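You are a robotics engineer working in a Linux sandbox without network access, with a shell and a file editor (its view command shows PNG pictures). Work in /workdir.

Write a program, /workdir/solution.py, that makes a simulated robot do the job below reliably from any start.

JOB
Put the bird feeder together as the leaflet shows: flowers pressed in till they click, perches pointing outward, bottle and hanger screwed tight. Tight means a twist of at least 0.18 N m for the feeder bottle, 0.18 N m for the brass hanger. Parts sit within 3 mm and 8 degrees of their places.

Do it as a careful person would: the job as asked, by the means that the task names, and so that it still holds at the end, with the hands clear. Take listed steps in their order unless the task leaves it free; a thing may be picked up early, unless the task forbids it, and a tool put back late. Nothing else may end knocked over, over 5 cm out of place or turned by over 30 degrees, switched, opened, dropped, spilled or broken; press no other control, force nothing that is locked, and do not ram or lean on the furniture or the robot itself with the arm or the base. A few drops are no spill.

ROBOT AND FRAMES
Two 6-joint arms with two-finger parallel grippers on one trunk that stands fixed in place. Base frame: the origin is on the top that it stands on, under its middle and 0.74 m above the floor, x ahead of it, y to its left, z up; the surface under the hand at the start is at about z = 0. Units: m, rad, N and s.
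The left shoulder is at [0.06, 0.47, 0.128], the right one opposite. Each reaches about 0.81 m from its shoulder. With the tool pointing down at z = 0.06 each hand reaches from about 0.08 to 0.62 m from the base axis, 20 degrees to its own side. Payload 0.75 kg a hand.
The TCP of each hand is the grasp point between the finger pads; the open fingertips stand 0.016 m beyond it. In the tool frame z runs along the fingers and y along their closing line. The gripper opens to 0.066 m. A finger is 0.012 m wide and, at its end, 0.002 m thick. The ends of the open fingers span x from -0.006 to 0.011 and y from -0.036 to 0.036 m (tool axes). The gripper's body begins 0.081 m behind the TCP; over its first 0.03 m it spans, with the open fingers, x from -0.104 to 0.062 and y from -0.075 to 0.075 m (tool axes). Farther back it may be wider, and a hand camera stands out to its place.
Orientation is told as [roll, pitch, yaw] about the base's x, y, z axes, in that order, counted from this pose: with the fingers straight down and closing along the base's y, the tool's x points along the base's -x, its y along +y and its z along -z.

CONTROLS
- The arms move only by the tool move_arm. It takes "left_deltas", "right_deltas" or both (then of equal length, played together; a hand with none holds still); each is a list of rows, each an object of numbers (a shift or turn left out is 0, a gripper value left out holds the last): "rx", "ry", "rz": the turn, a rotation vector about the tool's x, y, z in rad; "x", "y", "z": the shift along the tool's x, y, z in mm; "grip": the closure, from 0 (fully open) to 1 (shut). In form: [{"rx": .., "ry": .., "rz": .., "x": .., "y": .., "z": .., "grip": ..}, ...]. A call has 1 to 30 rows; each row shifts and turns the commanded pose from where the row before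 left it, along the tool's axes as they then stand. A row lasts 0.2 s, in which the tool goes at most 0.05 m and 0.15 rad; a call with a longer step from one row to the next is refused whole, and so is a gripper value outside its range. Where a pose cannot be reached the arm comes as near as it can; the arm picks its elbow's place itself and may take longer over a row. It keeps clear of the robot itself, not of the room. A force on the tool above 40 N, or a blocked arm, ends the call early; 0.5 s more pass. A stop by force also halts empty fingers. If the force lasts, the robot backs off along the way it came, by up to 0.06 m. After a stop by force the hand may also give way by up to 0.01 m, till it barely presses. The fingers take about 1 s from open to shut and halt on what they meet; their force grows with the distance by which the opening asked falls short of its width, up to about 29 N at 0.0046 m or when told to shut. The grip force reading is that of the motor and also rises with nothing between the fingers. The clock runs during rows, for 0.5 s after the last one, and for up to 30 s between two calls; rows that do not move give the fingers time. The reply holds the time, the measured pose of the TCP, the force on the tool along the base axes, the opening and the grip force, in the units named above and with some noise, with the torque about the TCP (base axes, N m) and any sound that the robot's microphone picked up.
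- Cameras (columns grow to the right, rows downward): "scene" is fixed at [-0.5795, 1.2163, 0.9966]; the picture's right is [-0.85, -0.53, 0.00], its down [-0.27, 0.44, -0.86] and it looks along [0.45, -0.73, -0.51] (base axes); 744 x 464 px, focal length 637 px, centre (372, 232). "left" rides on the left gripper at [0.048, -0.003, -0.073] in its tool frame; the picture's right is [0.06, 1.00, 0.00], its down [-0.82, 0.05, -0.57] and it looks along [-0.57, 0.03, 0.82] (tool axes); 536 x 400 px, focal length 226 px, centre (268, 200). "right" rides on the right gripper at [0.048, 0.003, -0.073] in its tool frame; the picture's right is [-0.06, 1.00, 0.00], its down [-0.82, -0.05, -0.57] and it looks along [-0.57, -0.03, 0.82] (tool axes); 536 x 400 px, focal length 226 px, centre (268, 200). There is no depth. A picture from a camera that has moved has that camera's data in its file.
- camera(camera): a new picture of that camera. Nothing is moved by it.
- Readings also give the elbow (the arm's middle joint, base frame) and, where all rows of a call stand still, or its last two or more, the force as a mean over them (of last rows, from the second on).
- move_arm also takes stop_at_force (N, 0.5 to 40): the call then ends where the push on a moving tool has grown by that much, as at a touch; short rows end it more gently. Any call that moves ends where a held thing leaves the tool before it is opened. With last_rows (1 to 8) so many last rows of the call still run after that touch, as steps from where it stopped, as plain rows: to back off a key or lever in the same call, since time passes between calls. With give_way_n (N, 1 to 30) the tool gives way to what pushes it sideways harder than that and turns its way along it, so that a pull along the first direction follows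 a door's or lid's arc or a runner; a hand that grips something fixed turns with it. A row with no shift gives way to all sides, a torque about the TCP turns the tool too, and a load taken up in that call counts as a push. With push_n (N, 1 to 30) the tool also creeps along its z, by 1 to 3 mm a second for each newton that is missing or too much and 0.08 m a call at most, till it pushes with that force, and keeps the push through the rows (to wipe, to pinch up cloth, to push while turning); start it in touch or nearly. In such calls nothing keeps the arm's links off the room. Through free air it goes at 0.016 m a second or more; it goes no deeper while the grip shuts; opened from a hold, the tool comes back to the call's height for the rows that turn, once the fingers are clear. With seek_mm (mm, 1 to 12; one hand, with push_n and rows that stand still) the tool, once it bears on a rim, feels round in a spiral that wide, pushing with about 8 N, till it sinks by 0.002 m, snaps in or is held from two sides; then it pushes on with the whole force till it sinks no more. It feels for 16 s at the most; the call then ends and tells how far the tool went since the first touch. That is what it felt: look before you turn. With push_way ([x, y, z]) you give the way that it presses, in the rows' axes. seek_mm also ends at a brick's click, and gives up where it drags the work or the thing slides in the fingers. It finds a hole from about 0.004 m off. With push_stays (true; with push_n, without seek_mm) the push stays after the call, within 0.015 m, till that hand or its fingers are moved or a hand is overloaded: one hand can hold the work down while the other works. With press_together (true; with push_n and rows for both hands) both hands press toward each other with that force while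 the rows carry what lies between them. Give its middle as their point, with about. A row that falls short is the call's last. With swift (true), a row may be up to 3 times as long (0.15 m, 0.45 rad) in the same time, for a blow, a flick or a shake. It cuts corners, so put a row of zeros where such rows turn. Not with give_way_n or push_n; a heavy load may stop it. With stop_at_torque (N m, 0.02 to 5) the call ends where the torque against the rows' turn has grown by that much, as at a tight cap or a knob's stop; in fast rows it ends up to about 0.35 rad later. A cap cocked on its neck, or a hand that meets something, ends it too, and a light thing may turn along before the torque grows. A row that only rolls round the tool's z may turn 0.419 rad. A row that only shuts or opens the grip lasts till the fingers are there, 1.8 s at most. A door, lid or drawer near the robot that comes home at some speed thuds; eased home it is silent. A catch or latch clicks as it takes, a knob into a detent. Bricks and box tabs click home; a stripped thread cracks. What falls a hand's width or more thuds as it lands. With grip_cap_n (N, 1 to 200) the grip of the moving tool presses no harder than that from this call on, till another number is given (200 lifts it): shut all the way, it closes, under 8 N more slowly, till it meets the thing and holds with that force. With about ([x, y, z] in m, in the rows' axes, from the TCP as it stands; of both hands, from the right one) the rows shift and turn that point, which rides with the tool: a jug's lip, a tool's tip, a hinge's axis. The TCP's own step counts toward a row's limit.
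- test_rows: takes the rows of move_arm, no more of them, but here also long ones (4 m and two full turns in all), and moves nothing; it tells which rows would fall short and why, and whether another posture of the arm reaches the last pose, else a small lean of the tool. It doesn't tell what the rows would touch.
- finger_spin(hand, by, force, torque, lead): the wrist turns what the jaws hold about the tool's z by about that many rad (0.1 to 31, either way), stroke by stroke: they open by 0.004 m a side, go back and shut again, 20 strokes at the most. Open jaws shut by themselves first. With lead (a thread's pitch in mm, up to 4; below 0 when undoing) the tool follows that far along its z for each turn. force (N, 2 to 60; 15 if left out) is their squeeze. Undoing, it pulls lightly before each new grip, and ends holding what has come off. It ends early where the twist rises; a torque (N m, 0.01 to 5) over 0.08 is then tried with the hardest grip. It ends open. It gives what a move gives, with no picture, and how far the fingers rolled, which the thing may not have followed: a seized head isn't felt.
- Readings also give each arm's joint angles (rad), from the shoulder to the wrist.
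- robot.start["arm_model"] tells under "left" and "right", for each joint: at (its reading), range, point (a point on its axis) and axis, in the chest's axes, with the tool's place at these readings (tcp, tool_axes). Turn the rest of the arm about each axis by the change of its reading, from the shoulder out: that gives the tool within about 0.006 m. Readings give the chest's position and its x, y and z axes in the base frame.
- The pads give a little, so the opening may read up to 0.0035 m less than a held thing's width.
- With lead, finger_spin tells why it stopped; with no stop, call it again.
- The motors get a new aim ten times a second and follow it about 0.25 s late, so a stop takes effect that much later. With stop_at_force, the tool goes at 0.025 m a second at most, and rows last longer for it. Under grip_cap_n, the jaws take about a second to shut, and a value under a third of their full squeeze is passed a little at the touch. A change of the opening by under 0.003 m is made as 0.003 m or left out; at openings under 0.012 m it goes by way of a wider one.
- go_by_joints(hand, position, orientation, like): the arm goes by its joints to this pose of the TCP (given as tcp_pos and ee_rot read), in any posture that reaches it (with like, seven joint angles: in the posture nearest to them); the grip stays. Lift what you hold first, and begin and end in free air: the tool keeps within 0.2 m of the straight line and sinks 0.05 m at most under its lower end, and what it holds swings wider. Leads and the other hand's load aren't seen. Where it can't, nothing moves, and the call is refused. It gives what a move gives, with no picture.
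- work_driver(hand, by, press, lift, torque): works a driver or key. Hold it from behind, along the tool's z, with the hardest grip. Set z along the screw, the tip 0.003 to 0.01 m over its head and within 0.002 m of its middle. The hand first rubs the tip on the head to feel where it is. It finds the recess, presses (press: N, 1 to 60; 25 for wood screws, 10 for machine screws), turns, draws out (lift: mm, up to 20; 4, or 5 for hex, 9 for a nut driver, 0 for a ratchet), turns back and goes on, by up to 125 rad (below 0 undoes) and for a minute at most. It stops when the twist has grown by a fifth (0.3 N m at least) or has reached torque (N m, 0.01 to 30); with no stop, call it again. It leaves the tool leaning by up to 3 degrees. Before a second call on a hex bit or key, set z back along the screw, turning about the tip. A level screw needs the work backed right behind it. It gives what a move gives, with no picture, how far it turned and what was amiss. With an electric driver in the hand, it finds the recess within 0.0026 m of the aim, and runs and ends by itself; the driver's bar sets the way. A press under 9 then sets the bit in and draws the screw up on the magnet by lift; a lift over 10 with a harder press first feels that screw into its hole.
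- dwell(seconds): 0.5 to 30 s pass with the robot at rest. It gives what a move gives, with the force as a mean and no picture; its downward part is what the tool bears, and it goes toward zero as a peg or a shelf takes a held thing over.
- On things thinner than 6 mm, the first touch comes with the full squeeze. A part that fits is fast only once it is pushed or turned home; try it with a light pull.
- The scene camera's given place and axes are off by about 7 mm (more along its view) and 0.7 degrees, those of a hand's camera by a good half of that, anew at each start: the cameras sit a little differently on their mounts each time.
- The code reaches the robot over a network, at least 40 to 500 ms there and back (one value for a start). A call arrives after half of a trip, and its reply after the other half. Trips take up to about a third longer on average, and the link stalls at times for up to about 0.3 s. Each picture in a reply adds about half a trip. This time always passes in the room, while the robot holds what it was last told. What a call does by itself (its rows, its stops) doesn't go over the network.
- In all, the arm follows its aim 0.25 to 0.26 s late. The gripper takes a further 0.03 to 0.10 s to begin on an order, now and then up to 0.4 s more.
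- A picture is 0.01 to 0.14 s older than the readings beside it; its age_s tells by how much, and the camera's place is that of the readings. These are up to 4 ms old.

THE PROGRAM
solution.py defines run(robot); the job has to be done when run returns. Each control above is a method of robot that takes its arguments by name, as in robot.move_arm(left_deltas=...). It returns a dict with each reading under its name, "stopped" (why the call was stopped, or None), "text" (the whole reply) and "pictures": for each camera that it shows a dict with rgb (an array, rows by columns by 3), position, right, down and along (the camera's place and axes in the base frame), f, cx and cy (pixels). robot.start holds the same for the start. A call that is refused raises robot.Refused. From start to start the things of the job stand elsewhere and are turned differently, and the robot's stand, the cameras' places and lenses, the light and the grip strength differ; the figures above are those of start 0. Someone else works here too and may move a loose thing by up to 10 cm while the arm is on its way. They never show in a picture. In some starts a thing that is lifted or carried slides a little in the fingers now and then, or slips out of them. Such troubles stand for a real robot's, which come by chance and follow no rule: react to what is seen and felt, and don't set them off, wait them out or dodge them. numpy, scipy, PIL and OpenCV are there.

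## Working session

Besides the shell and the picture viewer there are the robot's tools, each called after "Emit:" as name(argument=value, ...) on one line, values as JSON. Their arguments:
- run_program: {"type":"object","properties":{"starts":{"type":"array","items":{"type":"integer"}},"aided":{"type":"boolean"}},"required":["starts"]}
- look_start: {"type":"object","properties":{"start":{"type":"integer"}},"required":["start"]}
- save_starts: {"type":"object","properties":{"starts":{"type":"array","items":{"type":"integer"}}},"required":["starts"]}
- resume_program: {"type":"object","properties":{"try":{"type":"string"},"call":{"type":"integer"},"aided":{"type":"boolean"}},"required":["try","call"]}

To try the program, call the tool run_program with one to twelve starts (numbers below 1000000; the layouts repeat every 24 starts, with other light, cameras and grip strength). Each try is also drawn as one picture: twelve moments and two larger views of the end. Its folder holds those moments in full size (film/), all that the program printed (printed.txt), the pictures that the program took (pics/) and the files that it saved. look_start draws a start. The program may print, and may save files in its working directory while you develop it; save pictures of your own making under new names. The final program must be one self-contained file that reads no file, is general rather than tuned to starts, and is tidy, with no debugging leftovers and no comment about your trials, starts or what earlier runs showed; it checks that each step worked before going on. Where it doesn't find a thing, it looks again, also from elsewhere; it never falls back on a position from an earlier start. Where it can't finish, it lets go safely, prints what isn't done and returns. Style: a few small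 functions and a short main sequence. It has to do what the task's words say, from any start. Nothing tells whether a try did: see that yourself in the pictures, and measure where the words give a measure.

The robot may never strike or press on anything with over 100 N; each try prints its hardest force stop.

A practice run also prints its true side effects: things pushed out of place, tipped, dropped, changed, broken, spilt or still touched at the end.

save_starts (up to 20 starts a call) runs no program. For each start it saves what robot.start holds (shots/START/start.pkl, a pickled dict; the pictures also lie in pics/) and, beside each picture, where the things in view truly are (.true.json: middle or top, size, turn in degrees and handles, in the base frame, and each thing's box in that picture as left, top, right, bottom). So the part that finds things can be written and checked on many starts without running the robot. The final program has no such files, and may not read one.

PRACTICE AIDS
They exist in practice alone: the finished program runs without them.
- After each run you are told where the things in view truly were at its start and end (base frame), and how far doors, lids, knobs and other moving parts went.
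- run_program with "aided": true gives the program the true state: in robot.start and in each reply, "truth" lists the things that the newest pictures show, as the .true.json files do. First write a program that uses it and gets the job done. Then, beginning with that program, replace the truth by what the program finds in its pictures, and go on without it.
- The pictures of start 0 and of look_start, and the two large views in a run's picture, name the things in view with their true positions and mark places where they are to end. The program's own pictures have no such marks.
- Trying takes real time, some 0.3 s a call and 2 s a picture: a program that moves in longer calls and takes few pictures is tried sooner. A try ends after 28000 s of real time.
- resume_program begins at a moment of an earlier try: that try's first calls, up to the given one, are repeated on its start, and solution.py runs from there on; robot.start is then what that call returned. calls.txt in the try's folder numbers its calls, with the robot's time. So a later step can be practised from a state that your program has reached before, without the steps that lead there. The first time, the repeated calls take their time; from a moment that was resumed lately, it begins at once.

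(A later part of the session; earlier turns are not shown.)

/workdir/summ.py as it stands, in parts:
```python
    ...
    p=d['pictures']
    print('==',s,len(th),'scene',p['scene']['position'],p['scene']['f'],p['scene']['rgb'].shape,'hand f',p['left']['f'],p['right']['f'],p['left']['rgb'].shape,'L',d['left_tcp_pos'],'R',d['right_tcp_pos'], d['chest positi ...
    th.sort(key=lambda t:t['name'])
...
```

```bash
cd /workdir; ls -la --time-style=full-iso runs/005_start4 runs/005_start20 | head -30; cat > dev/view.py <<'E'
import cv2,numpy as np
def grid(ims,cols,path='v.png',labels=None):
    h=max(i.shape[0] for i in ims); w=max(i.shape[1] for i in ims)
    rows=(len(ims)+cols-1)//cols; out=np.zeros((rows*h,cols*w,3),np.uint8)
    for k,i in enumerate(ims):
        if i.ndim==2: i=np.dstack([i]*3)
        y,x=k//cols*h,k%cols*w; out[y:y+i.shape[0],x:x+i.shape[1]]=i
        if labels is not None: cv2.putText(out,str(labels[k]),(x+3,y+14),0,0.45,(255,0,255),1)
    cv2.imwrite(path,out[...,::-1])
def crop(im,c,r,s,gamma=1.0):
    M=np.array([[s,0,-(c[0]-r)*s],[0,s,-(c[1]-r)*s]],float)
    o=cv2.warpAffine(np.ascontiguousarray(im),M,(int(2*r*s),int(2*r*s)),flags=cv2.INTER_CUBIC)
    return (255*(o/255.)**gamma).astype(np.uint8)
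def proj(p,X):
    d=np.array(X)-p['position']; z=d@p['along']
    return np.array([p['cx']+p['f']*(d@p['right'])/z,p['cy']+p['f']*(d@p['down'])/z])
E
python3 - <<'E'
import sys; sys.path.insert(0,'dev')
from view import *
import pickle
for r in ['005_start4','005_start20']:
    L=pickle.load(open(f'runs/{r}/log.pkl','rb'))
    for i,(k,h,d,l) in enumerate(L): print(i,k,h[0],l[h+'_tcp_pos'],end=' | ')
    print()
L=pickle.load(open(f'runs/005_start4/log.pkl','rb'))
grid([d['pictures'][h]['rgb'] for k,h,d,l in L[:12]],3,labels=range(12))
E
```

```text
runs/005_start20:
total 30648
drwxr-xr-x 4 agent agent     4096 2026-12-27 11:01:07.341069727 +0000 .
drwxr-xr-x 6 agent agent     4096 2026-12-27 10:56:56.441080994 +0000 ..
-rw-r--r-- 1 agent agent     2315 1970-01-01 00:00:00.000000000 +0000 calls.txt
drwxr-xr-x 2 agent agent     4096 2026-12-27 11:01:07.325069727 +0000 film
-rw-r--r-- 1 agent agent  1441260 1970-01-01 00:00:00.000000000 +0000 film.png
-rw-r--r-- 1 agent agent 29891367 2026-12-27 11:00:43.177070812 +0000 log.pkl
drwxr-xr-x 2 agent agent     4096 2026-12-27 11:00:39.436861338 +0000 pics
-rw-r--r-- 1 agent agent    17415 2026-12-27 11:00:43.093070816 +0000 printed.txt
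-rw-r--r-- 1 agent agent     4554 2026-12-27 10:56:55.115818604 +0000 solution.py

runs/005_start4:
total 31260
drwxr-xr-x 4 agent agent     4096 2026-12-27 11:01:16.005069338 +0000 .
drwxr-xr-x 6 agent agent     4096 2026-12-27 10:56:56.441080994 +0000 ..
-rw-r--r-- 1 agent agent     2406 1970-01-01 00:00:00.000000000 +0000 calls.txt
drwxr-xr-x 2 agent agent     4096 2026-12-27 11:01:15.957069340 +0000 film
-rw-r--r-- 1 agent agent  1409020 1970-01-01 00:00:00.000000000 +0000 film.png
-rw-r--r-- 1 agent agent 30550409 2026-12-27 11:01:01.493069989 +0000 log.pkl
drwxr-xr-x 2 agent agent     4096 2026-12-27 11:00:59.035096026 +0000 pics
-rw-r--r-- 1 agent agent    17985 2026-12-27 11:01:01.445069991 +0000 printed.txt
-rw-r--r-- 1 agent agent     4554 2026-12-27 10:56:56.450055147 +0000 solution.py
0 ('white seal', 0) l [0.2029, 0.214, 0.0725] | 1 ('white seal', 0) l [0.1821, 0.2506, 0.0729] | 2 ('white seal', 0) l [0.1803, 0.2337, 0.0723] | 3 ('white seal', 0) l [0.1964, 0.2418, 0.0728] | 4 ('white seal', 0) l [0.1897, 0.2254, 0.0665] | 5 ('green ant moat', 0) l [0.1801, 0.2132, 0.0212] | 6 ('green ant moat', 0) l [0.2036, 0.2075, 0.0172] | 7 ('green ant moat', 0) l [0.1892, 0.2082, 0.0222] | 8 ('green ant moat', 0) l [0.1895, 0.2077, 0.0221] | 9 ('yellow flower', 180) l [-0.1061, 0.3926, 0.1805] | 10 ('yellow flower', 180) l [-0.0874, 0.3635, 0.1671] | 11 ('yellow flower', 180) l [-0.0873, 0.3778, 0.1748] | 12 ('yellow flower', 180) l [-0.1006, 0.3724, 0.1791] | 13 ('yellow flower', 180) l [-0.101, 0.3727, 0.1793] | 14 ('yellow flower', 0) l [-0.1233, 0.4072, 0.1424] | 15 ('yellow flower', 0) l [-0.1257, 0.4074, 0.141] | 16 ('yellow flower', 0) l [-0.1176, 0.4248, 0.1377] | 17 ('yellow flower', 0) l [-0.1269, 0.4272, 0.1445] | 18 ('yellow flower', 0) l [-0.1273, 0.4281,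 0.1442] | 19 ('feeder bottle', 90) l [-0.4607, 0.5256, 0.2893] | 20 ('feeder bottle', 90) l [-0.4683, 0.523, 0.2869] | 21 ('feeder bottle', 90) l [-0.4568, 0.5249, 0.2605] | 22 ('feeder bottle', 90) l [-0.454, 0.5305, 0.2782] | 23 ('feeder bottle', 90) l [-0.4542, 0.5299, 0.278] | 24 ('feeder dish', 0) r [0.3181, 0.0126, 0.0941] | 25 ('feeder dish', 0) r [0.2978, -0.0235, 0.0837] | 26 ('feeder dish', 0) r [0.3132, -0.0137, 0.0989] | 27 ('feeder dish', 0) r [0.2992, -0.0057, 0.0986] | 28 ('feeder dish', 0) r [0.3166, 0.0008, 0.0919] | 29 ('black perch', 26) r [0.3283, 0.0003, 0.0461] | 30 ('black perch', 26) r [0.3326, 0.0078, 0.0466] | 31 ('black perch', 26) r [0.3049, 0.015, 0.0567] | 32 ('black perch', 26) r [0.3255, -0.0069, 0.0457] | 33 ('black perch', 26) r [0.3259, -0.0066, 0.0459] | 34 ('black perch', 90) r [0.5471, -0.1183, 0.028] | 35 ('black perch', 90) r [0.5465, -0.1171, 0.0296] | 36 ('black perch', 90) r [0.5447, -0.1172, 0.0278] | 37 ('black perch', 90) r [0.5439, -0.1239, 0.0163] | 38 ('brass hanger', 108) r [0.5465, -0.1269, 0.0201] | 39 ('brass hanger', 108) r [0.5478, -0.1274, 0.0261] | 40 ('brass hanger', 108) r [0.545, -0.1275, 0.0183] | 41 ('brass hanger', 108) r [0.5454, -0.1277, 0.0199] | 42 ('perch holder', 0) r [0.5398, -0.1379, 0.0188] | 43 ('perch holder', 0) r [0.5444, -0.1354, 0.0274] | 44 ('perch holder', 0) r [0.5276, -0.1198, 0.0339] | 45 ('perch holder', 0) r [0.5339, -0.1447, 0.0198] | 46 ('perch holder', 0) r [0.5346, -0.1451, 0.0204] | 
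0 ('black perch', 26) l [0.1888, 0.0696, 0.0678] | 1 ('black perch', 26) l [0.1766, 0.1106, 0.0637] | 2 ('black perch', 26) l [0.1731, 0.0939, 0.0732] | 3 ('black perch', 26) l [0.1902, 0.0996, 0.0726] | 4 ('black perch', 26) l [0.181, 0.083, 0.0677] | 5 ('white seal', 0) l [-0.0665, 0.2128, 0.0582] | 6 ('white seal', 0) l [-0.0662, 0.1775, 0.0626] | 7 ('white seal', 0) l [-0.0584, 0.1934, 0.0555] | 8 ('white seal', 0) l [-0.0685, 0.1933, 0.064] | 9 ('white seal', 0) l [-0.0694, 0.1936, 0.0643] | 10 ('green ant moat', 0) l [-0.409, 0.2541, 0.055] | 11 ('green ant moat', 0) l [-0.4187, 0.2428, 0.066] | 12 ('green ant moat', 0) l [-0.4008, 0.2557, 0.0473] | 13 ('green ant moat', 0) l [-0.4154, 0.2606, 0.0679] | 14 ('green ant moat', 0) l [-0.4159, 0.2609, 0.0676] | 15 ('yellow flower', 0) l [-0.4184, 0.266, 0.047] | 16 ('yellow flower', 0) l [-0.4263, 0.2622, 0.0456] | 17 ('yellow flower', 0) l [-0.4052, 0.2694, 0.0217] | 18 ('yellow flower', 0) l [-0.4142, 0.2733, 0.0421] | 19 ('yellow flower', 0) l [-0.4146, 0.2746, 0.0417] | 20 ('yellow flower', 57) l [-0.4159, 0.2914, -0.0106] | 21 ('yellow flower', 57) l [-0.4291, 0.284, -0.0127] | 22 ('yellow flower', 57) l [-0.407, 0.289, -0.0354] | 23 ('yellow flower', 57) l [-0.4157, 0.293, -0.0157] | 24 ('yellow flower', 57) l [-0.4162, 0.2946, -0.0163] | 25 ('feeder bottle', 90) l [-0.4175, 0.3035, -0.0443] | 26 ('feeder bottle', 90) l [-0.4289, 0.2992, -0.048] | 27 ('feeder bottle', 90) l [-0.4056, 0.3037, -0.0681] | 28 ('feeder bottle', 90) l [-0.414, 0.3074, -0.0505] | 29 ('feeder bottle', 90) l [-0.4154, 0.3087, -0.05] | 30 ('feeder dish', 0) r [0.4646, -0.0269, 0.0998] | 31 ('black perch', 0) r [0.3206, -0.246, 0.0429] | 32 ('black perch', 0) r [0.2817, -0.2607, 0.0475] | 33 ('black perch', 0) r [0.2843, -0.265, 0.043] | 34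 ('black perch', 0) r [0.2936, -0.2479, 0.0567] | 35 ('black perch', 0) r [0.2974, -0.2516, 0.0536] | 36 ('brass hanger', 108) r [0.309, -0.2532, 0.0274] | 37 ('brass hanger', 108) r [0.317, -0.2411, 0.033] | 38 ('brass hanger', 108) r [0.3034, -0.2361, 0.0316] | 39 ('brass hanger', 108) r [0.3107, -0.2534, 0.0301] | 40 ('brass hanger', 108) r [0.3111, -0.2534, 0.0302] | 41 ('perch holder', 0) r [0.3133, -0.2671, 0.0302] | 42 ('perch holder', 0) r [0.3174, -0.264, 0.0339] | 43 ('perch holder', 0) r [0.3085, -0.2545, 0.0344] | 44 ('perch holder', 0) r [0.3378, -0.2704, 0.0476] | 45 ('perch holder', 0) r [0.3384, -0.2699, 0.0488] | 
```

View /workdir/v.png

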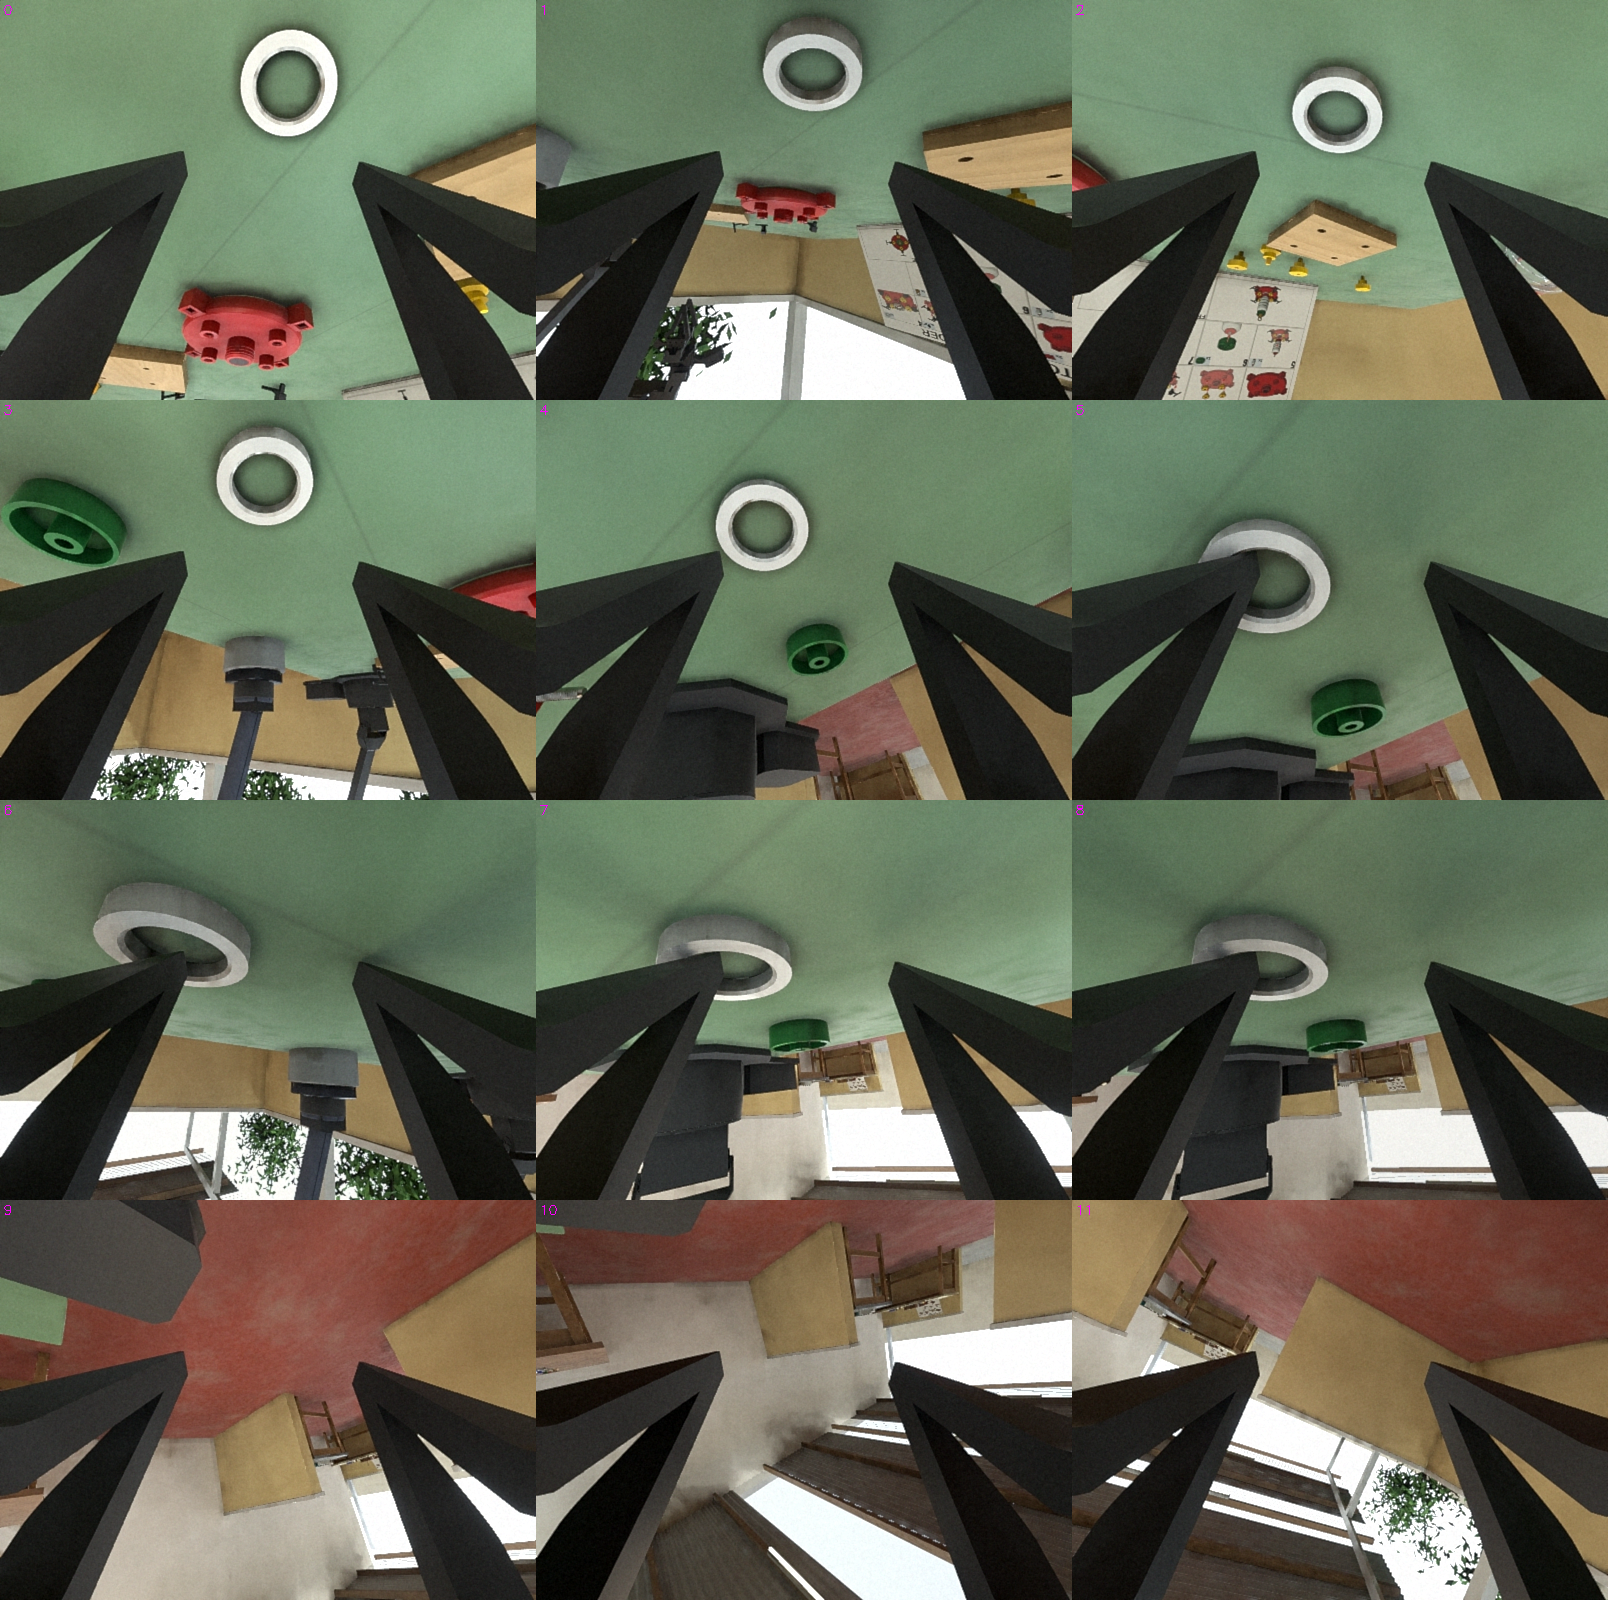

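```bash
cd /workdir; rm -f runs/005*/log.pkl.tmp; cat > dev/probe_base.py <<'E'
import numpy as np, pickle, time
from scipy.spatial.transform import Rotation as Rot
np.set_printoptions(precision=4,suppress=True,linewidth=250)
R0=np.diag([-1.,1.,-1.])
def rpy2R(rpy): return Rot.from_euler('xyz',rpy).as_matrix()@R0
def R2rpy(R): return Rot.from_matrix(R@R0.T).as_euler('xyz')
def ori(yaw=0,pitch=0,roll=0): return rpy2R(np.radians([roll,pitch,yaw]))
def Rx(a): c,s=np.cos(a),np.sin(a); return np.array([[1,0,0],[0,c,-s],[0,s,c]])
def Ry(a): c,s=np.cos(a),np.sin(a); return np.array([[c,0,s],[0,1,0],[-s,0,c]])
def Rz(a): c,s=np.cos(a),np.sin(a); return np.array([[c,-s,0],[s,c,0],[0,0,1]])
SH={'left':np.array([0.06,0.47,0.128]),'right':np.array([0.06,-0.47,0.128])}
RT0=np.array([[0,0,1],[0,1,0],[-1,0,0.]])
L1=np.hypot(.05955,.3); A1=np.arctan2(.05955,.3); L2=.3; L3=.1998
def fk(h,q):
    B=Rz(q[0]); F=B@Ry(q[1]+q[2]-np.pi/2); W=F@Rx(q[3])@Ry(q[4])@Rx(q[5])
    return SH[h]+B@Ry(q[1])@[.05955,0,.3]+F[:,0]*L2+W[:,0]*L3, W@RT0
def wrap(a): return (a+np.pi)%(2*np.pi)-np.pi
def ik(h,p,R,near=None,check=True):
    w=np.array(p)-R[:,2]*L3-SH[h]; az=np.arctan2(w[1],w[0]); r=np.hypot(w[0],w[1]); D=np.hypot(r,w[2])
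    if check and (D>0.600 or D<0.14): return None
    D=min(D,0.6058)
    a=np.arccos((L1**2+D*D-L2**2)/(2*L1*D)); b=np.arccos((L1**2+L2**2-D*D)/(2*L1*L2))
    q1=np.arctan2(r,w[2])-a-A1; q3=np.pi-b+A1
    M=(Rz(az)@Ry(q1+q3-np.pi/2)).T@R@RT0.T
    q5=np.arccos(np.clip(M[0,0],-1,1)); q4=np.arctan2(M[1,0],-M[2,0]); q6=np.arctan2(M[0,1],M[0,2])
    q=np.array([az,q1,q3,q4,q5,q6]); q2=np.array([az,q1,q3,wrap(q4+np.pi),-q5,wrap(q6+np.pi)])
    if near is not None and np.abs(q2-near).sum()<np.abs(q-near).sum(): q=q2
    if check and (q1>1.2 or q1<-1.8 or q3>3.05 or q[4]>2.15 or q[4]<-1.8 or abs(q[5])>2.95 or abs(q[3])>2.95): return None
    return q
def azim(h,p): return np.degrees(np.arctan2(p[1]-SH[h][1],p[0]-SH[h][0]))
LOG=[]; MOV=[]
OUT=open('out.txt','w')
def say(*a): print(*a,file=OUT,flush=True)
class Arm:
    def __init__(s,robot,name):
        s.r=robot; s.n=name; s.sg=1 if name=='right' else -1; s.read(robot.start); s.qc=s.q.copy(); s.cp,s.cR=s.p.copy(),s.R.copy()
    def read(s,d):
        n=s.n; s.p=np.array(d[n+'_tcp_pos']); s.R=rpy2R(d[n+'_ee_rot']); s.F=np.array(d[n+'_ft_force']); s.last=d
        s.q=np.array(d[n+'_joint angles'])[[0,1,3,4,5,6]]*[s.sg,1,1,s.sg,1,s.sg]
    def play(s,poses,tag='',extra=[],**kw):
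        rows=[]; p,R=s.cp,s.cR
        for p2,R2 in poses:
            t=R.T@(p2-p)*1000; rv=Rot.from_matrix(R.T@R2).as_rotvec(); p,R=p2,R2
            rows.append({k:float(v) for k,v in zip(['x','y','z','rx','ry','rz'],[*t,*rv])})
        rows+=extra
        for i in range(0,len(rows),30):
            d=s.r.move_arm(**{s.n+'_deltas':rows[i:i+30]},**kw)
            if d['stopped']: break
        s.read(d); s.cp,s.cR=(s.p.copy(),s.R.copy()) if d['stopped'] else (p,R)
        s.qc=ik(s.n,s.cp,s.cR,s.q,False); s.show(tag,d); return d
    def line(s,p,R=None,tag='',step=0.04,n=None,**kw):
        R=s.cR if R is None else R; p=np.array(p,float)
        rv=Rot.from_matrix(s.cR.T@R).as_rotvec(); d=p-s.cp
        n=n or max(1,int(np.ceil(max(np.linalg.norm(d)/step,np.linalg.norm(rv)/0.13))))
        return s.play([(s.cp+d*t,s.cR@Rot.from_rotvec(rv*t).as_matrix()) for t in np.arange(1,n+1)/n],tag,**kw)
    def joints(s,q,tag='',**kw):
        n=1
        while True:
            P=[fk(s.n,s.qc+(q-s.qc)*t) for t in np.arange(n+1)/n]
            if all(np.linalg.norm(a[0]-b[0])<0.045 and Rot.from_matrix(a[1].T@b[1]).magnitude()<0.14 for a,b in zip(P,P[1:])): break
            n+=1
        return s.play(P[1:],tag,**kw)
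    def jump(s,p,R,tag=''):
        q=ik(s.n,p,R,s.qc*[1,1,1,0,1,0]); like=np.insert(q*[s.sg,1,1,s.sg,1,s.sg],2,0)
        d=s.r.go_by_joints(hand=s.n,position=[float(v) for v in p],orientation=[float(v) for v in R2rpy(R)],like=[float(v) for v in like])
        s.read(d); s.cp,s.cR,s.qc=np.array(p,float),R,q; s.show(tag+' jump',d); return d
    def show(s,tag,d):
        MOV.append((tag,s.n,s.qc.copy(),s.cp.copy(),s.cR.copy(),{k:v for k,v in d.items() if k not in('pictures',)}))
        say(f"{s.n[0]} {tag} t={d['t']:.1f} cmd",np.round(s.cp*1000,1),'err',np.round((s.p-s.cp)*1000,1),'dq',np.round((s.q-s.qc)*1000),'F',s.F,'T',d[s.n+'_torque'],'op',d[s.n+'_opening'],d[s.n+'_grasp_force'],'q',np.round(s.q,2),d['stopped'] or '')
    def grip(s,g,**kw): return s.play([],'grip',extra=[dict(grip=g)],**kw)
    def pic(s,tag=''):
        d=s.r.camera(camera=s.n); LOG.append((tag,s.n,d,s.last,s.qc.copy())); return d
def dump():
    pickle.dump(LOG,open('log.pkl','wb')); pickle.dump(MOV,open('mov.pkl','wb'))
E
cat dev/probe_base.py > solution.py; cat >> solution.py <<'E'
def run(robot):
    try: main(robot)
    finally: dump()
def main(robot):
    A={h:Arm(robot,h) for h in SH}
    T=robot.start['truth']
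    say(robot.test_rows(left_deltas=[dict(x=-500)]))
    say(robot.test_rows(left_deltas=[dict(x=-5)]))
    say(A['right'].jump([0.25,-0.4,0.25],ori(20))['text'])
    A['left'].jump([0.25,0.4,0.25],ori(-20))
    seen=set(); rng=np.random.default_rng(0)
    for h in ['left','right']:
        a=A[h]
        for t in T:
            c=np.array(t['centre']); key=(t['name'],t['tilt'],c[2])
            if key in seen or 'leaflet' in key[0] or 'flower holder' in key[0]: continue
            if (c[1]>0)!=(h=='left') or np.linalg.norm((c-SH[h])[:2])<0.2: continue
            big='dish' in key[0] or 'bottle' in key[0]
            z=0.09 if big else 0.06
            az=azim(h,c); first=True
            for dy,pitch,back in [(-130,0,0.02),(-70,-25,0.02),(0,-35,0.03),(0,0,-0.01),(70,-25,0.02),(130,0,0.02)]:
                yaw=az+dy; f=np.array([np.cos(np.radians(yaw)),np.sin(np.radians(yaw)),0])
                p=np.array([c[0],c[1],z+(0.01 if pitch else 0)])-f*back; R=ori(yaw,pitch)
                q=ik(h,p,R); q2=ik(h,[p[0],p[1],0.14],R)
                if q is None or q2 is None or q[4]<0.3: say('skip',key,dy); continue
                if first:
                    a.line([a.cp[0],a.cp[1],max(a.cp[2],0.13)]); a.jump([p[0],p[1],0.14],R); first=False
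                a.joints(q,str(key)); a.pic((key,t)); seen.add(key)
        a.line([a.cp[0],a.cp[1],0.13])
        s=np.sign(SH[h][1])
        a.jump([0.25,0.05*s,0.15],ori(-65*s))
        for i in range(25):
            a.line(np.array([0.25,0.05*s,0.15])+rng.normal(size=3)*0.006,ori(-65*s+rng.normal()*1.5,rng.normal()*1.5,rng.normal()*1.5),'small')
            if i%8==0: a.play([],'wait',extra=[{}]*5)
        a.jump([0.25,0.4*s,0.25],ori(-20*s))
E
```

```text
(no output)
```

Emit:
run_program(starts=[4,20,9,15], aided=true)

```text
start 4: the program ran to its end; ended at 254 s after 184 calls; force stops 0; side effects: none; picture: runs/006_start4/film.png
truly, at the start (base frame, m): feeder dish middle [0.308, -0.006, 0.022], turned -20.0 degrees; black perch middle [0.442, -0.406, 0.008], turned 131.0 degrees; black perch middle [0.486, -0.184, 0.008], turned -87.0 degrees; black perch middle [0.14, -0.278, 0.023], turned 37.0 degrees; black perch middle [0.343, -0.337, 0.015], turned -179.0 degrees; white seal middle [0.191, 0.234, 0.005], turned -76.0 degrees; green ant moat middle [0.079, 0.281, 0.011], turned -44.0 degrees; yellow flower middle [0.435, 0.194, 0.013], turned 156.0 degrees; yellow flower middle [0.474, 0.148, 0.013], turned 33.0 degrees; yellow flower middle [0.468, 0.239, 0.013], turned 49.0 degrees; yellow flower middle [0.527, 0.361, 0.013], turned -152.0 degrees; feeder bottle middle [0.259, 0.447, 0.029], turned 41.0 degrees; brass hanger middle [0.203, -0.434, 0.009], turned 11.0 degrees; perch holder middle [0.247, -0.254, 0.009], turned -66.0 degrees; flower holder middle [0.359, 0.264, 0.008], turned -114.0 degrees; leaflet middle [0.712, 0.075, 0.133], turned -98.0 degrees
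truly, at the end (base frame, m): feeder dish middle [0.308, -0.006, 0.022], turned -20.0 degrees; black perch middle [0.442, -0.406, 0.008], turned 131.0 degrees; black perch middle [0.486, -0.184, 0.008], turned -87.0 degrees; black perch middle [0.14, -0.278, 0.023], turned 37.0 degrees; black perch middle [0.343, -0.337, 0.015], turned -179.0 degrees; white seal middle [0.202, 0.323, 0.005], turned -76.0 degrees; green ant moat middle [0.079, 0.281, 0.011], turned -44.0 degrees; yellow flower middle [0.435, 0.194, 0.013], turned 156.0 degrees; yellow flower middle [0.474, 0.148, 0.013], turned 33.0 degrees; yellow flower middle [0.468, 0.239, 0.013], turned 49.0 degrees; yellow flower middle [0.527, 0.361, 0.013], turned -152.0 degrees; feeder bottle middle [0.259, 0.447, 0.029], turned 41.0 degrees; brass hanger middle [0.203, -0.434, 0.009], turned 11.0 degrees; perch holder middle [0.247, -0.254, 0.009], turned -66.0 degrees; flower holder middle [0.359, 0.264, 0.008], turned -114.0 degrees

start 20: the program ran to its end; ended at 241 s after 182 calls; force stops 0; side effects: none; picture: runs/006_start20/film.png
truly, at the start (base frame, m): feeder dish middle [0.48, -0.007, 0.022], turned -51.0 degrees; black perch middle [0.348, -0.298, 0.019], turned 79.0 degrees; black perch middle [0.182, 0.092, 0.008], turned 131.0 degrees; black perch middle [0.15, -0.335, 0.008], turned -91.0 degrees; black perch middle [0.225, -0.292, 0.008], turned -78.0 degrees; white seal middle [0.421, 0.179, 0.005], turned -109.0 degrees; green ant moat middle [0.291, 0.482, 0.011], turned -49.0 degrees; yellow flower middle [0.301, 0.077, 0.013], turned 169.0 degrees; yellow flower middle [0.289, -0.113, 0.013], turned 136.0 degrees; yellow flower middle [0.183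, 0.197, 0.013], turned -86.0 degrees; yellow flower middle [0.424, 0.184, 0.009], turned 34.0 degrees; feeder bottle middle [0.463, 0.313, 0.029], turned 15.0 degrees; brass hanger middle [0.341, -0.421, 0.009], turned 3.0 degrees; flower holder middle [0.28, 0.21, 0.008], turned -90.0 degrees; perch holder middle [0.368, -0.229, 0.009], turned -86.0 degrees; leaflet middle [0.741, 0.021, 0.133], turned -89.0 degrees
truly, at the end (base frame, m): feeder dish middle [0.48, -0.007, 0.022], turned -51.0 degrees; black perch middle [0.348, -0.298, 0.019], turned 79.0 degrees; black perch middle [0.182, 0.092, 0.008], turned 131.0 degrees; black perch middle [0.15, -0.335, 0.008], turned -91.0 degrees; black perch middle [0.225, -0.292, 0.008], turned -78.0 degrees; white seal middle [0.421, 0.179, 0.005], turned -109.0 degrees; green ant moat middle [0.291, 0.482, 0.011], turned -49.0 degrees; yellow flower middle [0.301, 0.077, 0.013], turned 169.0 degrees; yellow flower middle [0.289, -0.113, 0.013], turned 136.0 degrees; yellow flower middle [0.183, 0.197, 0.013], turned -86.0 degrees; yellow flower middle [0.424, 0.184, 0.009], turned 34.0 degrees; feeder bottle middle [0.462, 0.318, 0.028], turned 105.0 degrees; brass hanger middle [0.341, -0.421, 0.009], turned 3.0 degrees; flower holder middle [0.28, 0.21, 0.008], turned -90.0 degrees; perch holder middle [0.368, -0.229, 0.009], turned -86.0 degrees

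start 9: the program ran to its end; ended at 226 s after 186 calls; force stops 0; side effects: none; picture: runs/006_start9/film.png
truly, at the start (base frame, m): feeder dish middle [0.445, 0.11, 0.022], turned -179.0 degrees; black perch middle [0.396, -0.087, 0.017], turned -165.0 degrees; black perch middle [0.163, -0.031, 0.008], turned -24.0 degrees; black perch middle [0.547, -0.169, 0.008], turned 179.0 degrees; black perch middle [0.278, -0.29, 0.008], turned 25.0 degrees; white seal middle [0.571, 0.337, 0.005], turned 70.0 degrees; green ant moat middle [0.286, 0.375, 0.011], turned -14.0 degrees; yellow flower middle [0.504, 0.305, 0.013], turned -57.0 degrees; yellow flower middle [0.164, 0.047, 0.013], turned 37.0 degrees; yellow flower middle [0.414, 0.252, 0.013], turned 157.0 degrees; yellow flower middle [0.266, 0.023, 0.013], turned -179.0 degrees; feeder bottle middle [0.066, 0.246, 0.029], turned 62.0 degrees; brass hanger middle [0.191, -0.206, 0.009], turned 10.0 degrees; perch holder middle [0.315, -0.11, 0.009], turned -96.0 degrees; flower holder middle [0.28, 0.26, 0.008], turned -90.0 degrees; leaflet middle [0.737, 0.02, 0.133], turned -91.0 degrees
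truly, at the end (base frame, m): feeder dish middle [0.445, 0.11, 0.022], turned -179.0 degrees; black perch middle [0.396, -0.087, 0.017], turned -165.0 degrees; black perch middle [0.163, -0.031, 0.008], turned -24.0 degrees; black perch middle [0.547, -0.169, 0.008], turned 179.0 degrees; black perch middle [0.278, -0.29, 0.008], turned 25.0 degrees; white seal middle [0.571, 0.337, 0.005], turned 70.0 degrees; green ant moat middle [0.286, 0.375, 0.011], turned -14.0 degrees; yellow flower middle [0.504, 0.305, 0.013], turned -57.0 degrees; yellow flower middle [0.164, 0.047, 0.013], turned 37.0 degrees; yellow flower middle [0.266, 0.023, 0.013], turned -179.0 degrees; feeder bottle middle [0.066, 0.246, 0.029], turned 62.0 degrees; brass hanger middle [0.191, -0.206, 0.009], turned 10.0 degrees; flower holder middle [0.28, 0.26, 0.008], turned -90.0 degrees; perch holder middle [0.315, -0.11, 0.009], turned -96.0 degrees

start 15: the program ran to its end; ended at 199 s after 160 calls; force stops 0; side effects: none; picture: runs/006_start15/film.png
truly, at the start (base frame, m): feeder dish middle [0.401, -0.002, 0.022], turned -3.0 degrees; black perch middle [0.525, -0.138, 0.008], turned 55.0 degrees; black perch middle [0.109, -0.248, 0.008], turned -29.0 degrees; black perch middle [0.144, -0.148, 0.008], turned -116.0 degrees; black perch middle [0.182, -0.299, 0.008], turned -76.0 degrees; white seal middle [0.424, 0.216, 0.005], turned -88.0 degrees; green ant moat middle [0.514, 0.174, 0.011], turned 118.0 degrees; yellow flower middle [0.386, 0.134, 0.013], turned -75.0 degrees; yellow flower middle [0.147, 0.186, 0.013], turned -116.0 degrees; yellow flower middle [0.423, 0.282, 0.013], turned 38.0 degrees; yellow flower middle [0.443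, 0.183, 0.009], turned 15.0 degrees; feeder bottle middle [0.448, 0.395, 0.029], turned -160.0 degrees; brass hanger middle [0.257, -0.441, 0.009], turned -46.0 degrees; flower holder middle [0.28, 0.21, 0.008], turned -90.0 degrees; perch holder middle [0.33, -0.235, 0.009], turned -90.0 degrees; leaflet middle [0.689, 0.053, 0.133], turned -93.0 degrees
truly, at the end (base frame, m): feeder dish middle [0.401, -0.002, 0.022], turned -3.0 degrees; black perch middle [0.525, -0.138, 0.008], turned 55.0 degrees; black perch middle [0.109, -0.248, 0.008], turned -29.0 degrees; black perch middle [0.144, -0.148, 0.008], turned -116.0 degrees; black perch middle [0.182, -0.299, 0.008], turned -76.0 degrees; white seal middle [0.424, 0.216, 0.005], turned -88.0 degrees; green ant moat middle [0.514, 0.174, 0.011], turned 118.0 degrees; yellow flower middle [0.386, 0.134, 0.013], turned -75.0 degrees; yellow flower middle [0.147, 0.186, 0.013], turned -116.0 degrees; yellow flower middle [0.423, 0.282, 0.013], turned 38.0 degrees; yellow flower middle [0.443, 0.183, 0.009], turned 15.0 degrees; feeder bottle middle [0.448, 0.395, 0.029], turned -160.0 degrees; brass hanger middle [0.257, -0.441, 0.009], turned -46.0 degrees; perch holder middle [0.33, -0.235, 0.009], turned -90.0 degrees; flower holder middle [0.28, 0.21, 0.008], turned -90.0 degrees
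```

```bash
cd /workdir; ls runs; head -c 9000 runs/006_start4/out.txt
```

```text
002_start1
004_start0
005_start20
005_start4
006_start15
006_start20
006_start4
006_start9
{'stopped': None, 'text': 'left hand would fall short: row 1 (row 1: the arm is stretched; short by 0.42 m and 0.0 rad; no clear posture reaches the last pose from here)', 'left hand would fall short': 'row 1 (row 1: the arm is stretched; short by 0.42 m and 0.0 rad; no clear posture reaches the last pose from here)', 'truth': [{'name': 'feeder dish', 'centre': [0.308, -0.006, 0.022], 'size': [0.178, 0.178, 0.044], 'yaw': -20.0, 'tilt': 0, 'foot_top_z': [0.0, 0.044]}, {'name': 'black perch', 'centre': [0.442, -0.406, 0.008], 'size': [0.045, 0.044, 0.029], 'yaw': 131.0, 'tilt': 26, 'foot_top_z': [-0.015, 0.031]}, {'name': 'black perch', 'centre': [0.486, -0.184, 0.008], 'size': [0.045, 0.044, 0.029], 'yaw': -87.0, 'tilt': 26, 'foot_top_z': [-0.015, 0.031]}, {'name': 'black perch', 'centre': [0.14, -0.278, 0.023], 'size': [0.045, 0.044, 0.029], 'yaw': 37.0, 'tilt': 90, 'foot_top_z': [0.0, 0.045]}, {'name': 'black perch', 'centre': [0.343, -0.337, 0.015], 'size': [0.045, 0.044, 0.029], 'yaw': -179.0, 'tilt': 90, 'foot_top_z': [-0.013, 0.043]}, {'name': 'white seal', 'centre': [0.191, 0.234, 0.005], 'size': [0.048, 0.048, 0.009], 'yaw': -76.0, 'tilt': 0, 'foot_top_z': [0.0, 0.009]}, {'name': 'green ant moat', 'centre': [0.079, 0.281, 0.011], 'size': [0.054, 0.054, 0.021], 'yaw': -44.0, 'tilt': 0, 'foot_top_z': [0.0, 0.021]}, {'name': 'yellow flower', 'centre': [0.435, 0.194, 0.013], 'size': [0.028, 0.028, 0.025], 'yaw': 156.0, 'tilt': 180, 'foot_top_z': [0.0, 0.025]}, {'name': 'yellow flower', 'centre': [0.474, 0.148, 0.013], 'size': [0.028, 0.028, 0.025], 'yaw': 33.0, 'tilt': 0, 'foot_top_z': [0.0, 0.025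]}, {'name': 'yellow flower', 'centre': [0.468, 0.239, 0.013], 'size': [0.028, 0.028, 0.025], 'yaw': 49.0, 'tilt': 0, 'foot_top_z': [0.0, 0.025]}, {'name': 'yellow flower', 'centre': [0.527, 0.361, 0.013], 'size': [0.028, 0.028, 0.025], 'yaw': -152.0, 'tilt': 0, 'foot_top_z': [0.0, 0.025]}, {'name': 'feeder bottle', 'centre': [0.259, 0.447, 0.029], 'size': [0.058, 0.058, 0.157], 'yaw': 41.0, 'tilt': 90, 'foot_top_z': [0.0, 0.058]}, {'name': 'brass hanger', 'centre': [0.203, -0.434, 0.009], 'size': [0.029, 0.026, 0.046], 'yaw': 11.0, 'tilt': 108, 'foot_top_z': [-0.01, 0.029]}, {'name': 'perch holder', 'centre': [0.247, -0.254, 0.009], 'size': [0.15, 0.16, 0.018], 'yaw': -66.0, 'tilt': 0, 'foot_top_z': [0.0, 0.018]}, {'name': 'flower holder', 'centre': [0.359, 0.264, 0.008], 'size': [0.11, 0.11, 0.016], 'yaw': -114.0, 'tilt': 0, 'foot_top_z': [0.0, 0.016]}, {'name': 'leaflet', 'centre': [0.712, 0.075, 0.133], 'size': [0.42, 0.193, 0.265], 'yaw': -98.0, 'tilt': 0, 'foot_top_z': [0.0, 0.265]}], 'pictures': {}}
{'stopped': None, 'text': 'every row is in reach', 'every row is in reach': '', 'truth': [{'name': 'feeder dish', 'centre': [0.308, -0.006, 0.022], 'size': [0.178, 0.178, 0.044], 'yaw': -20.0, 'tilt': 0, 'foot_top_z': [0.0, 0.044]}, {'name': 'black perch', 'centre': [0.442, -0.406, 0.008], 'size': [0.045, 0.044, 0.029], 'yaw': 131.0, 'tilt': 26, 'foot_top_z': [-0.015, 0.031]}, {'name': 'black perch', 'centre': [0.486, -0.184, 0.008], 'size': [0.045, 0.044, 0.029], 'yaw': -87.0, 'tilt': 26, 'foot_top_z': [-0.015, 0.031]}, {'name': 'black perch', 'centre': [0.14, -0.278, 0.023], 'size': [0.045, 0.044, 0.029], 'yaw': 37.0, 'tilt': 90, 'foot_top_z': [0.0, 0.045]}, {'name': 'black perch', 'centre': [0.343, -0.337, 0.015], 'size': [0.045, 0.044, 0.029], 'yaw': -179.0, 'tilt':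 90, 'foot_top_z': [-0.013, 0.043]}, {'name': 'white seal', 'centre': [0.191, 0.234, 0.005], 'size': [0.048, 0.048, 0.009], 'yaw': -76.0, 'tilt': 0, 'foot_top_z': [0.0, 0.009]}, {'name': 'green ant moat', 'centre': [0.079, 0.281, 0.011], 'size': [0.054, 0.054, 0.021], 'yaw': -44.0, 'tilt': 0, 'foot_top_z': [0.0, 0.021]}, {'name': 'yellow flower', 'centre': [0.435, 0.194, 0.013], 'size': [0.028, 0.028, 0.025], 'yaw': 156.0, 'tilt': 180, 'foot_top_z': [0.0, 0.025]}, {'name': 'yellow flower', 'centre': [0.474, 0.148, 0.013], 'size': [0.028, 0.028, 0.025], 'yaw': 33.0, 'tilt': 0, 'foot_top_z': [0.0, 0.025]}, {'name': 'yellow flower', 'centre': [0.468, 0.239, 0.013], 'size': [0.028, 0.028, 0.025], 'yaw': 49.0, 'tilt': 0, 'foot_top_z': [0.0, 0.025]}, {'name': 'yellow flower', 'centre': [0.527, 0.361, 0.013], 'size': [0.028, 0.028, 0.025], 'yaw': -152.0, 'tilt': 0, 'foot_top_z': [0.0, 0.025]}, {'name': 'feeder bottle', 'centre': [0.259, 0.447, 0.029], 'size': [0.058, 0.058, 0.157], 'yaw': 41.0, 'tilt': 90, 'foot_top_z': [0.0, 0.058]}, {'name': 'brass hanger', 'centre': [0.203, -0.434, 0.009], 'size': [0.029, 0.026, 0.046], 'yaw': 11.0, 'tilt': 108, 'foot_top_z': [-0.01, 0.029]}, {'name': 'perch holder', 'centre': [0.247, -0.254, 0.009], 'size': [0.15, 0.16, 0.018], 'yaw': -66.0, 'tilt': 0, 'foot_top_z': [0.0, 0.018]}, {'name': 'flower holder', 'centre': [0.359, 0.264, 0.008], 'size': [0.11, 0.11, 0.016], 'yaw': -114.0, 'tilt': 0, 'foot_top_z': [0.0, 0.016]}, {'name': 'leaflet', 'centre': [0.712, 0.075, 0.133], 'size': [0.42, 0.193, 0.265], 'yaw': -98.0, 'tilt': 0, 'foot_top_z': [0.0, 0.265]}], 'pictures': {}}
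r  jump t=2.2 cmd [ 250. -400.  250.] err [ 1.7  2.3 -3.8] dq [10. 25. -4. -2.  3.  8.] F [9.  5.9 7.2] T [-0.04, 0.3, -0.04] op 0.066 0.1 q [ 0.36 -0.49  1.98 -0.    1.68  0.01] 
t: 2.2
left_tcp_pos: [0.3435, 0.0865, 0.2178]
left_ee_rot: [0.012, 0.007, -0.002]
left_ft_force: [7.2, -8.5, 6.4]
left_torque: [0.26, 0.27, -0.05]
left_opening: 0.066
left_grasp_force: 0.1
left_joint angles: [0.934, 0.445, 0.0, 0.976, 0.0, 1.733, 0.932]
left_elbow: [0.1691, 0.323, 0.373]
right_tcp_pos: [0.2517, -0.3977, 0.2462]
right_ee_rot: [-0.003, 0.023, 0.349]
right_ft_force: [9.0, 5.9, 7.2]
right_torque: [-0.04, 0.3, -0.04]
right_opening: 0.066
right_grasp_force: 0.1
right_joint angles: [0.363, -0.49, 0.0, 1.977, -0.002, 1.679, 0.012]
right_elbow: [-0.0231, -0.5021, 0.421]
chest position: [-0.0001, -0.0001, 0.1279]
chest axes: [[1.0, -0.0001, 0.0], [0.0001, 1.0, 0.0], [0.0, 0.0, 1.0]]
l  jump t=4.2 cmd [250. 400. 250.] err [ 1.7 -1.3 -3.2] dq [-7. 21. -4.  3.  3. -5.] F [ 9.5 -5.3  7.4] T [0.07, 0.42, 0.02] op 0.066 0.2 q [-0.36 -0.49  1.98  0.    1.68 -0.01] 
l  t=5.2 cmd [250. 400. 250.] err [ 1.6 -1.2 -3.7] dq [-5. 19.  0.  3.  1. -3.] F [ 9.7 -4.9  7.4] T [0.09, 0.38, 0.06] op 0.066 0.0 q [-0.36 -0.5   1.98  0.    1.68 -0.01] 
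l  jump t=7.8 cmd [210.6 230.2 140. ] err [0.8 1.5 1. ] dq [ 5. -1. -2.  2.  6. -5.] F [ 0.9 -0.4  6.5] T [0.31, 0.22, 0.05] op 0.066 0.1 q [-1.   -0.2   2.09  0.    1.26  2.32] 
l ('white seal', 0, np.float64(0.005)) t=9.0 cmd [210.6 230.2  60. ] err [ 1.3 -0.2  3.6] dq [  3.  -3. -11.   2.  16.  -3.] F [ 1.2 -0.9  6.1] T [0.2, 0.11, -0.05] op 0.066 0.0 q [-1.01 -0.08  2.24  0.    0.98  2.32] 
l ('white seal', 0, np.float64(0.005)) t=11.8 cmd [204.1 249.1  70. ] err [-0.9  0.7 -6.5] dq [-8. 25. -2. 13. -6. -3.] F [ 10.2 -10.   -4.7] T [-0.09, -0.43, 0.06] op 0.066 0.1 q [-0.68 -0.12  2.37 -0.51  1.    1.92] 
l ('white seal', 0, np.float64(0.005)) t=15.3 cmd [176.4 260.2  70. ] err [-0.7  1.5 -3.7] dq [  3.  17.  -6. -10.  13.  14.] F [ 7.4 -9.3 -1.1] T [0.3, 0.25, 0.03] op 0.066 0.0 q [-1.06 -0.57  2.78 -0.01  0.34  0.01] 
l ('white seal', 0, np.float64(0.005)) t=17.4 cmd [195.9 225.3  60. ] err [-3.   3.8 -1. ] dq [ -2. -10.  17.   0.  -4.  -3.] F [-4.9 11.1 -2.1] T [-0.22, -0.05, 0.0] op 0.066 0.0 q [-1.07 -0.09  2.28 -0.    0.96 -0.  ] 
l ('white seal', 0, np.float64(0.005)) t=20.6 cmd [171.2 230.9  70. ] err [-0.8  0.  -6.3] dq [ 4. 26. -4. -8. -4.  8.] F [  2.4 -12.3  -4.9] T [-0.36, 0.18, -0.07] op 0.066 0.0 q [-1.46 -0.12  2.37  0.52  1.   -1.92] 
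l ('white seal', 0, np.float64(0.005)) t=23.5 cmd [183.8 215.3  60. ] err [-3.5  3.5 -3.3] dq [-9.  1. 13.  7. -1. -2.] F [-6.5 10.5  1.5] T [0.39, 0.1, -0.07] op 0.066 0.1 q [-1.13 -0.07  2.27  0.01  0.96 -2.33] 
l  t=24.9 cmd [183.8 215.3 130. ] err [ -3.6   4.  -10.9] dq [-8. 17. 21.  3. -7. -4.] F [ 0.4 -0.5 -8.9] T [-0.24, -0.19, -0.06] op 0.066 0.1 q [-1.13 -0.17  2.14  0.    1.21 -2.33] 
l  jump t=29.2 cmd [454.4 198.7 140. ] err [-3.4  1.3 -5.5] dq [-4.  2. 18.  2. -2. -1.] F [-12.    7.7  -1.2] T [0.28, 0.32, 0.06] op 0.066 0.1 q [-0.61  0.44  1.27  0.    1.45  2.3 ] 
l ('yellow flower', 180, np.float64(0.013)) t=30.4 cmd [454.4 198.7  60. ] err [-1.   0.1 -1.4] dq [-2.  1.  5.  2. -1. -1.] F [ 1.7 -1.3  6. ] T [0.25, 0.2, -0.02] op 0.066 0.0 q [-0.6   0.5   1.42  0.    1.22  2.3 ] 
l ('yellow flower', 180, np.float64(0.013)) t=33.4 cmd [440.6 213.2  70. ] err [ -2.6   1.3 -19.9] dq [-4. 46. -6. 11.  8.  2.] F [17.9 -8.3 -2.2] T [0.12, 0.36, -0.22] op 0.066 0.0 q [-0.41  0.44  1.62 -0.48  1.12  1.66] 
skip ('yellow flower', 180, np.float64(0.013)) 0
l ('yellow flower', 180, np.float64(0.013)) t=36.5 cmd [443.1 188.1  60. ] err [-2.5  2.4 -5.2] dq [ 2.  4. 10. -5. -0.  5.] F [-14.8  11.4  -2.1] T [-0.3, -0.26, 0.05] op 0.066 0.0 q [-0.63  0.5   1.44 -0.    1.22  0.  ] 
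l ('yellow flower', 180, np.float64(0.013)) t=39.5 cmd [418.4 182.9  70. ] err [ -1.1   2.6 -18.7] dq [  6.  43.  -4. -11.   2.  10.] 
```

```bash
cd /workdir; cat > dev/cu.py <<'E'
import sys; sys.path.insert(0,'dev')
from view import *
import pickle
name=sys.argv[1]; r=int(sys.argv[2]); s=float(sys.argv[3]); cols=int(sys.argv[4]); gam=float(sys.argv[5]); mx=int(sys.argv[6]); skip=int(sys.argv[7]) if len(sys.argv)>7 else 0
ims=[];lab=[]
for run in ['006_start4','006_start20','006_start9','006_start15']:
    L=pickle.load(open(f'runs/{run}/log.pkl','rb'))
    for i,((k,t),h,d,l,qc) in enumerate(L):
        if name in k[0]:
            p=d['pictures'][h]; c=proj(p,t['centre'])
            ims.append(crop(p['rgb'],c,r,s,gam)[::-1,::-1]); lab.append(f'{run[9:]}:{i} t{k[1]}')
print(len(ims))
grid(ims[skip:skip+mx],cols,labels=lab[skip:skip+mx])
E
python3 dev/cu.py "black perch" 75 2 6 0.55 36
```

```text
39
```

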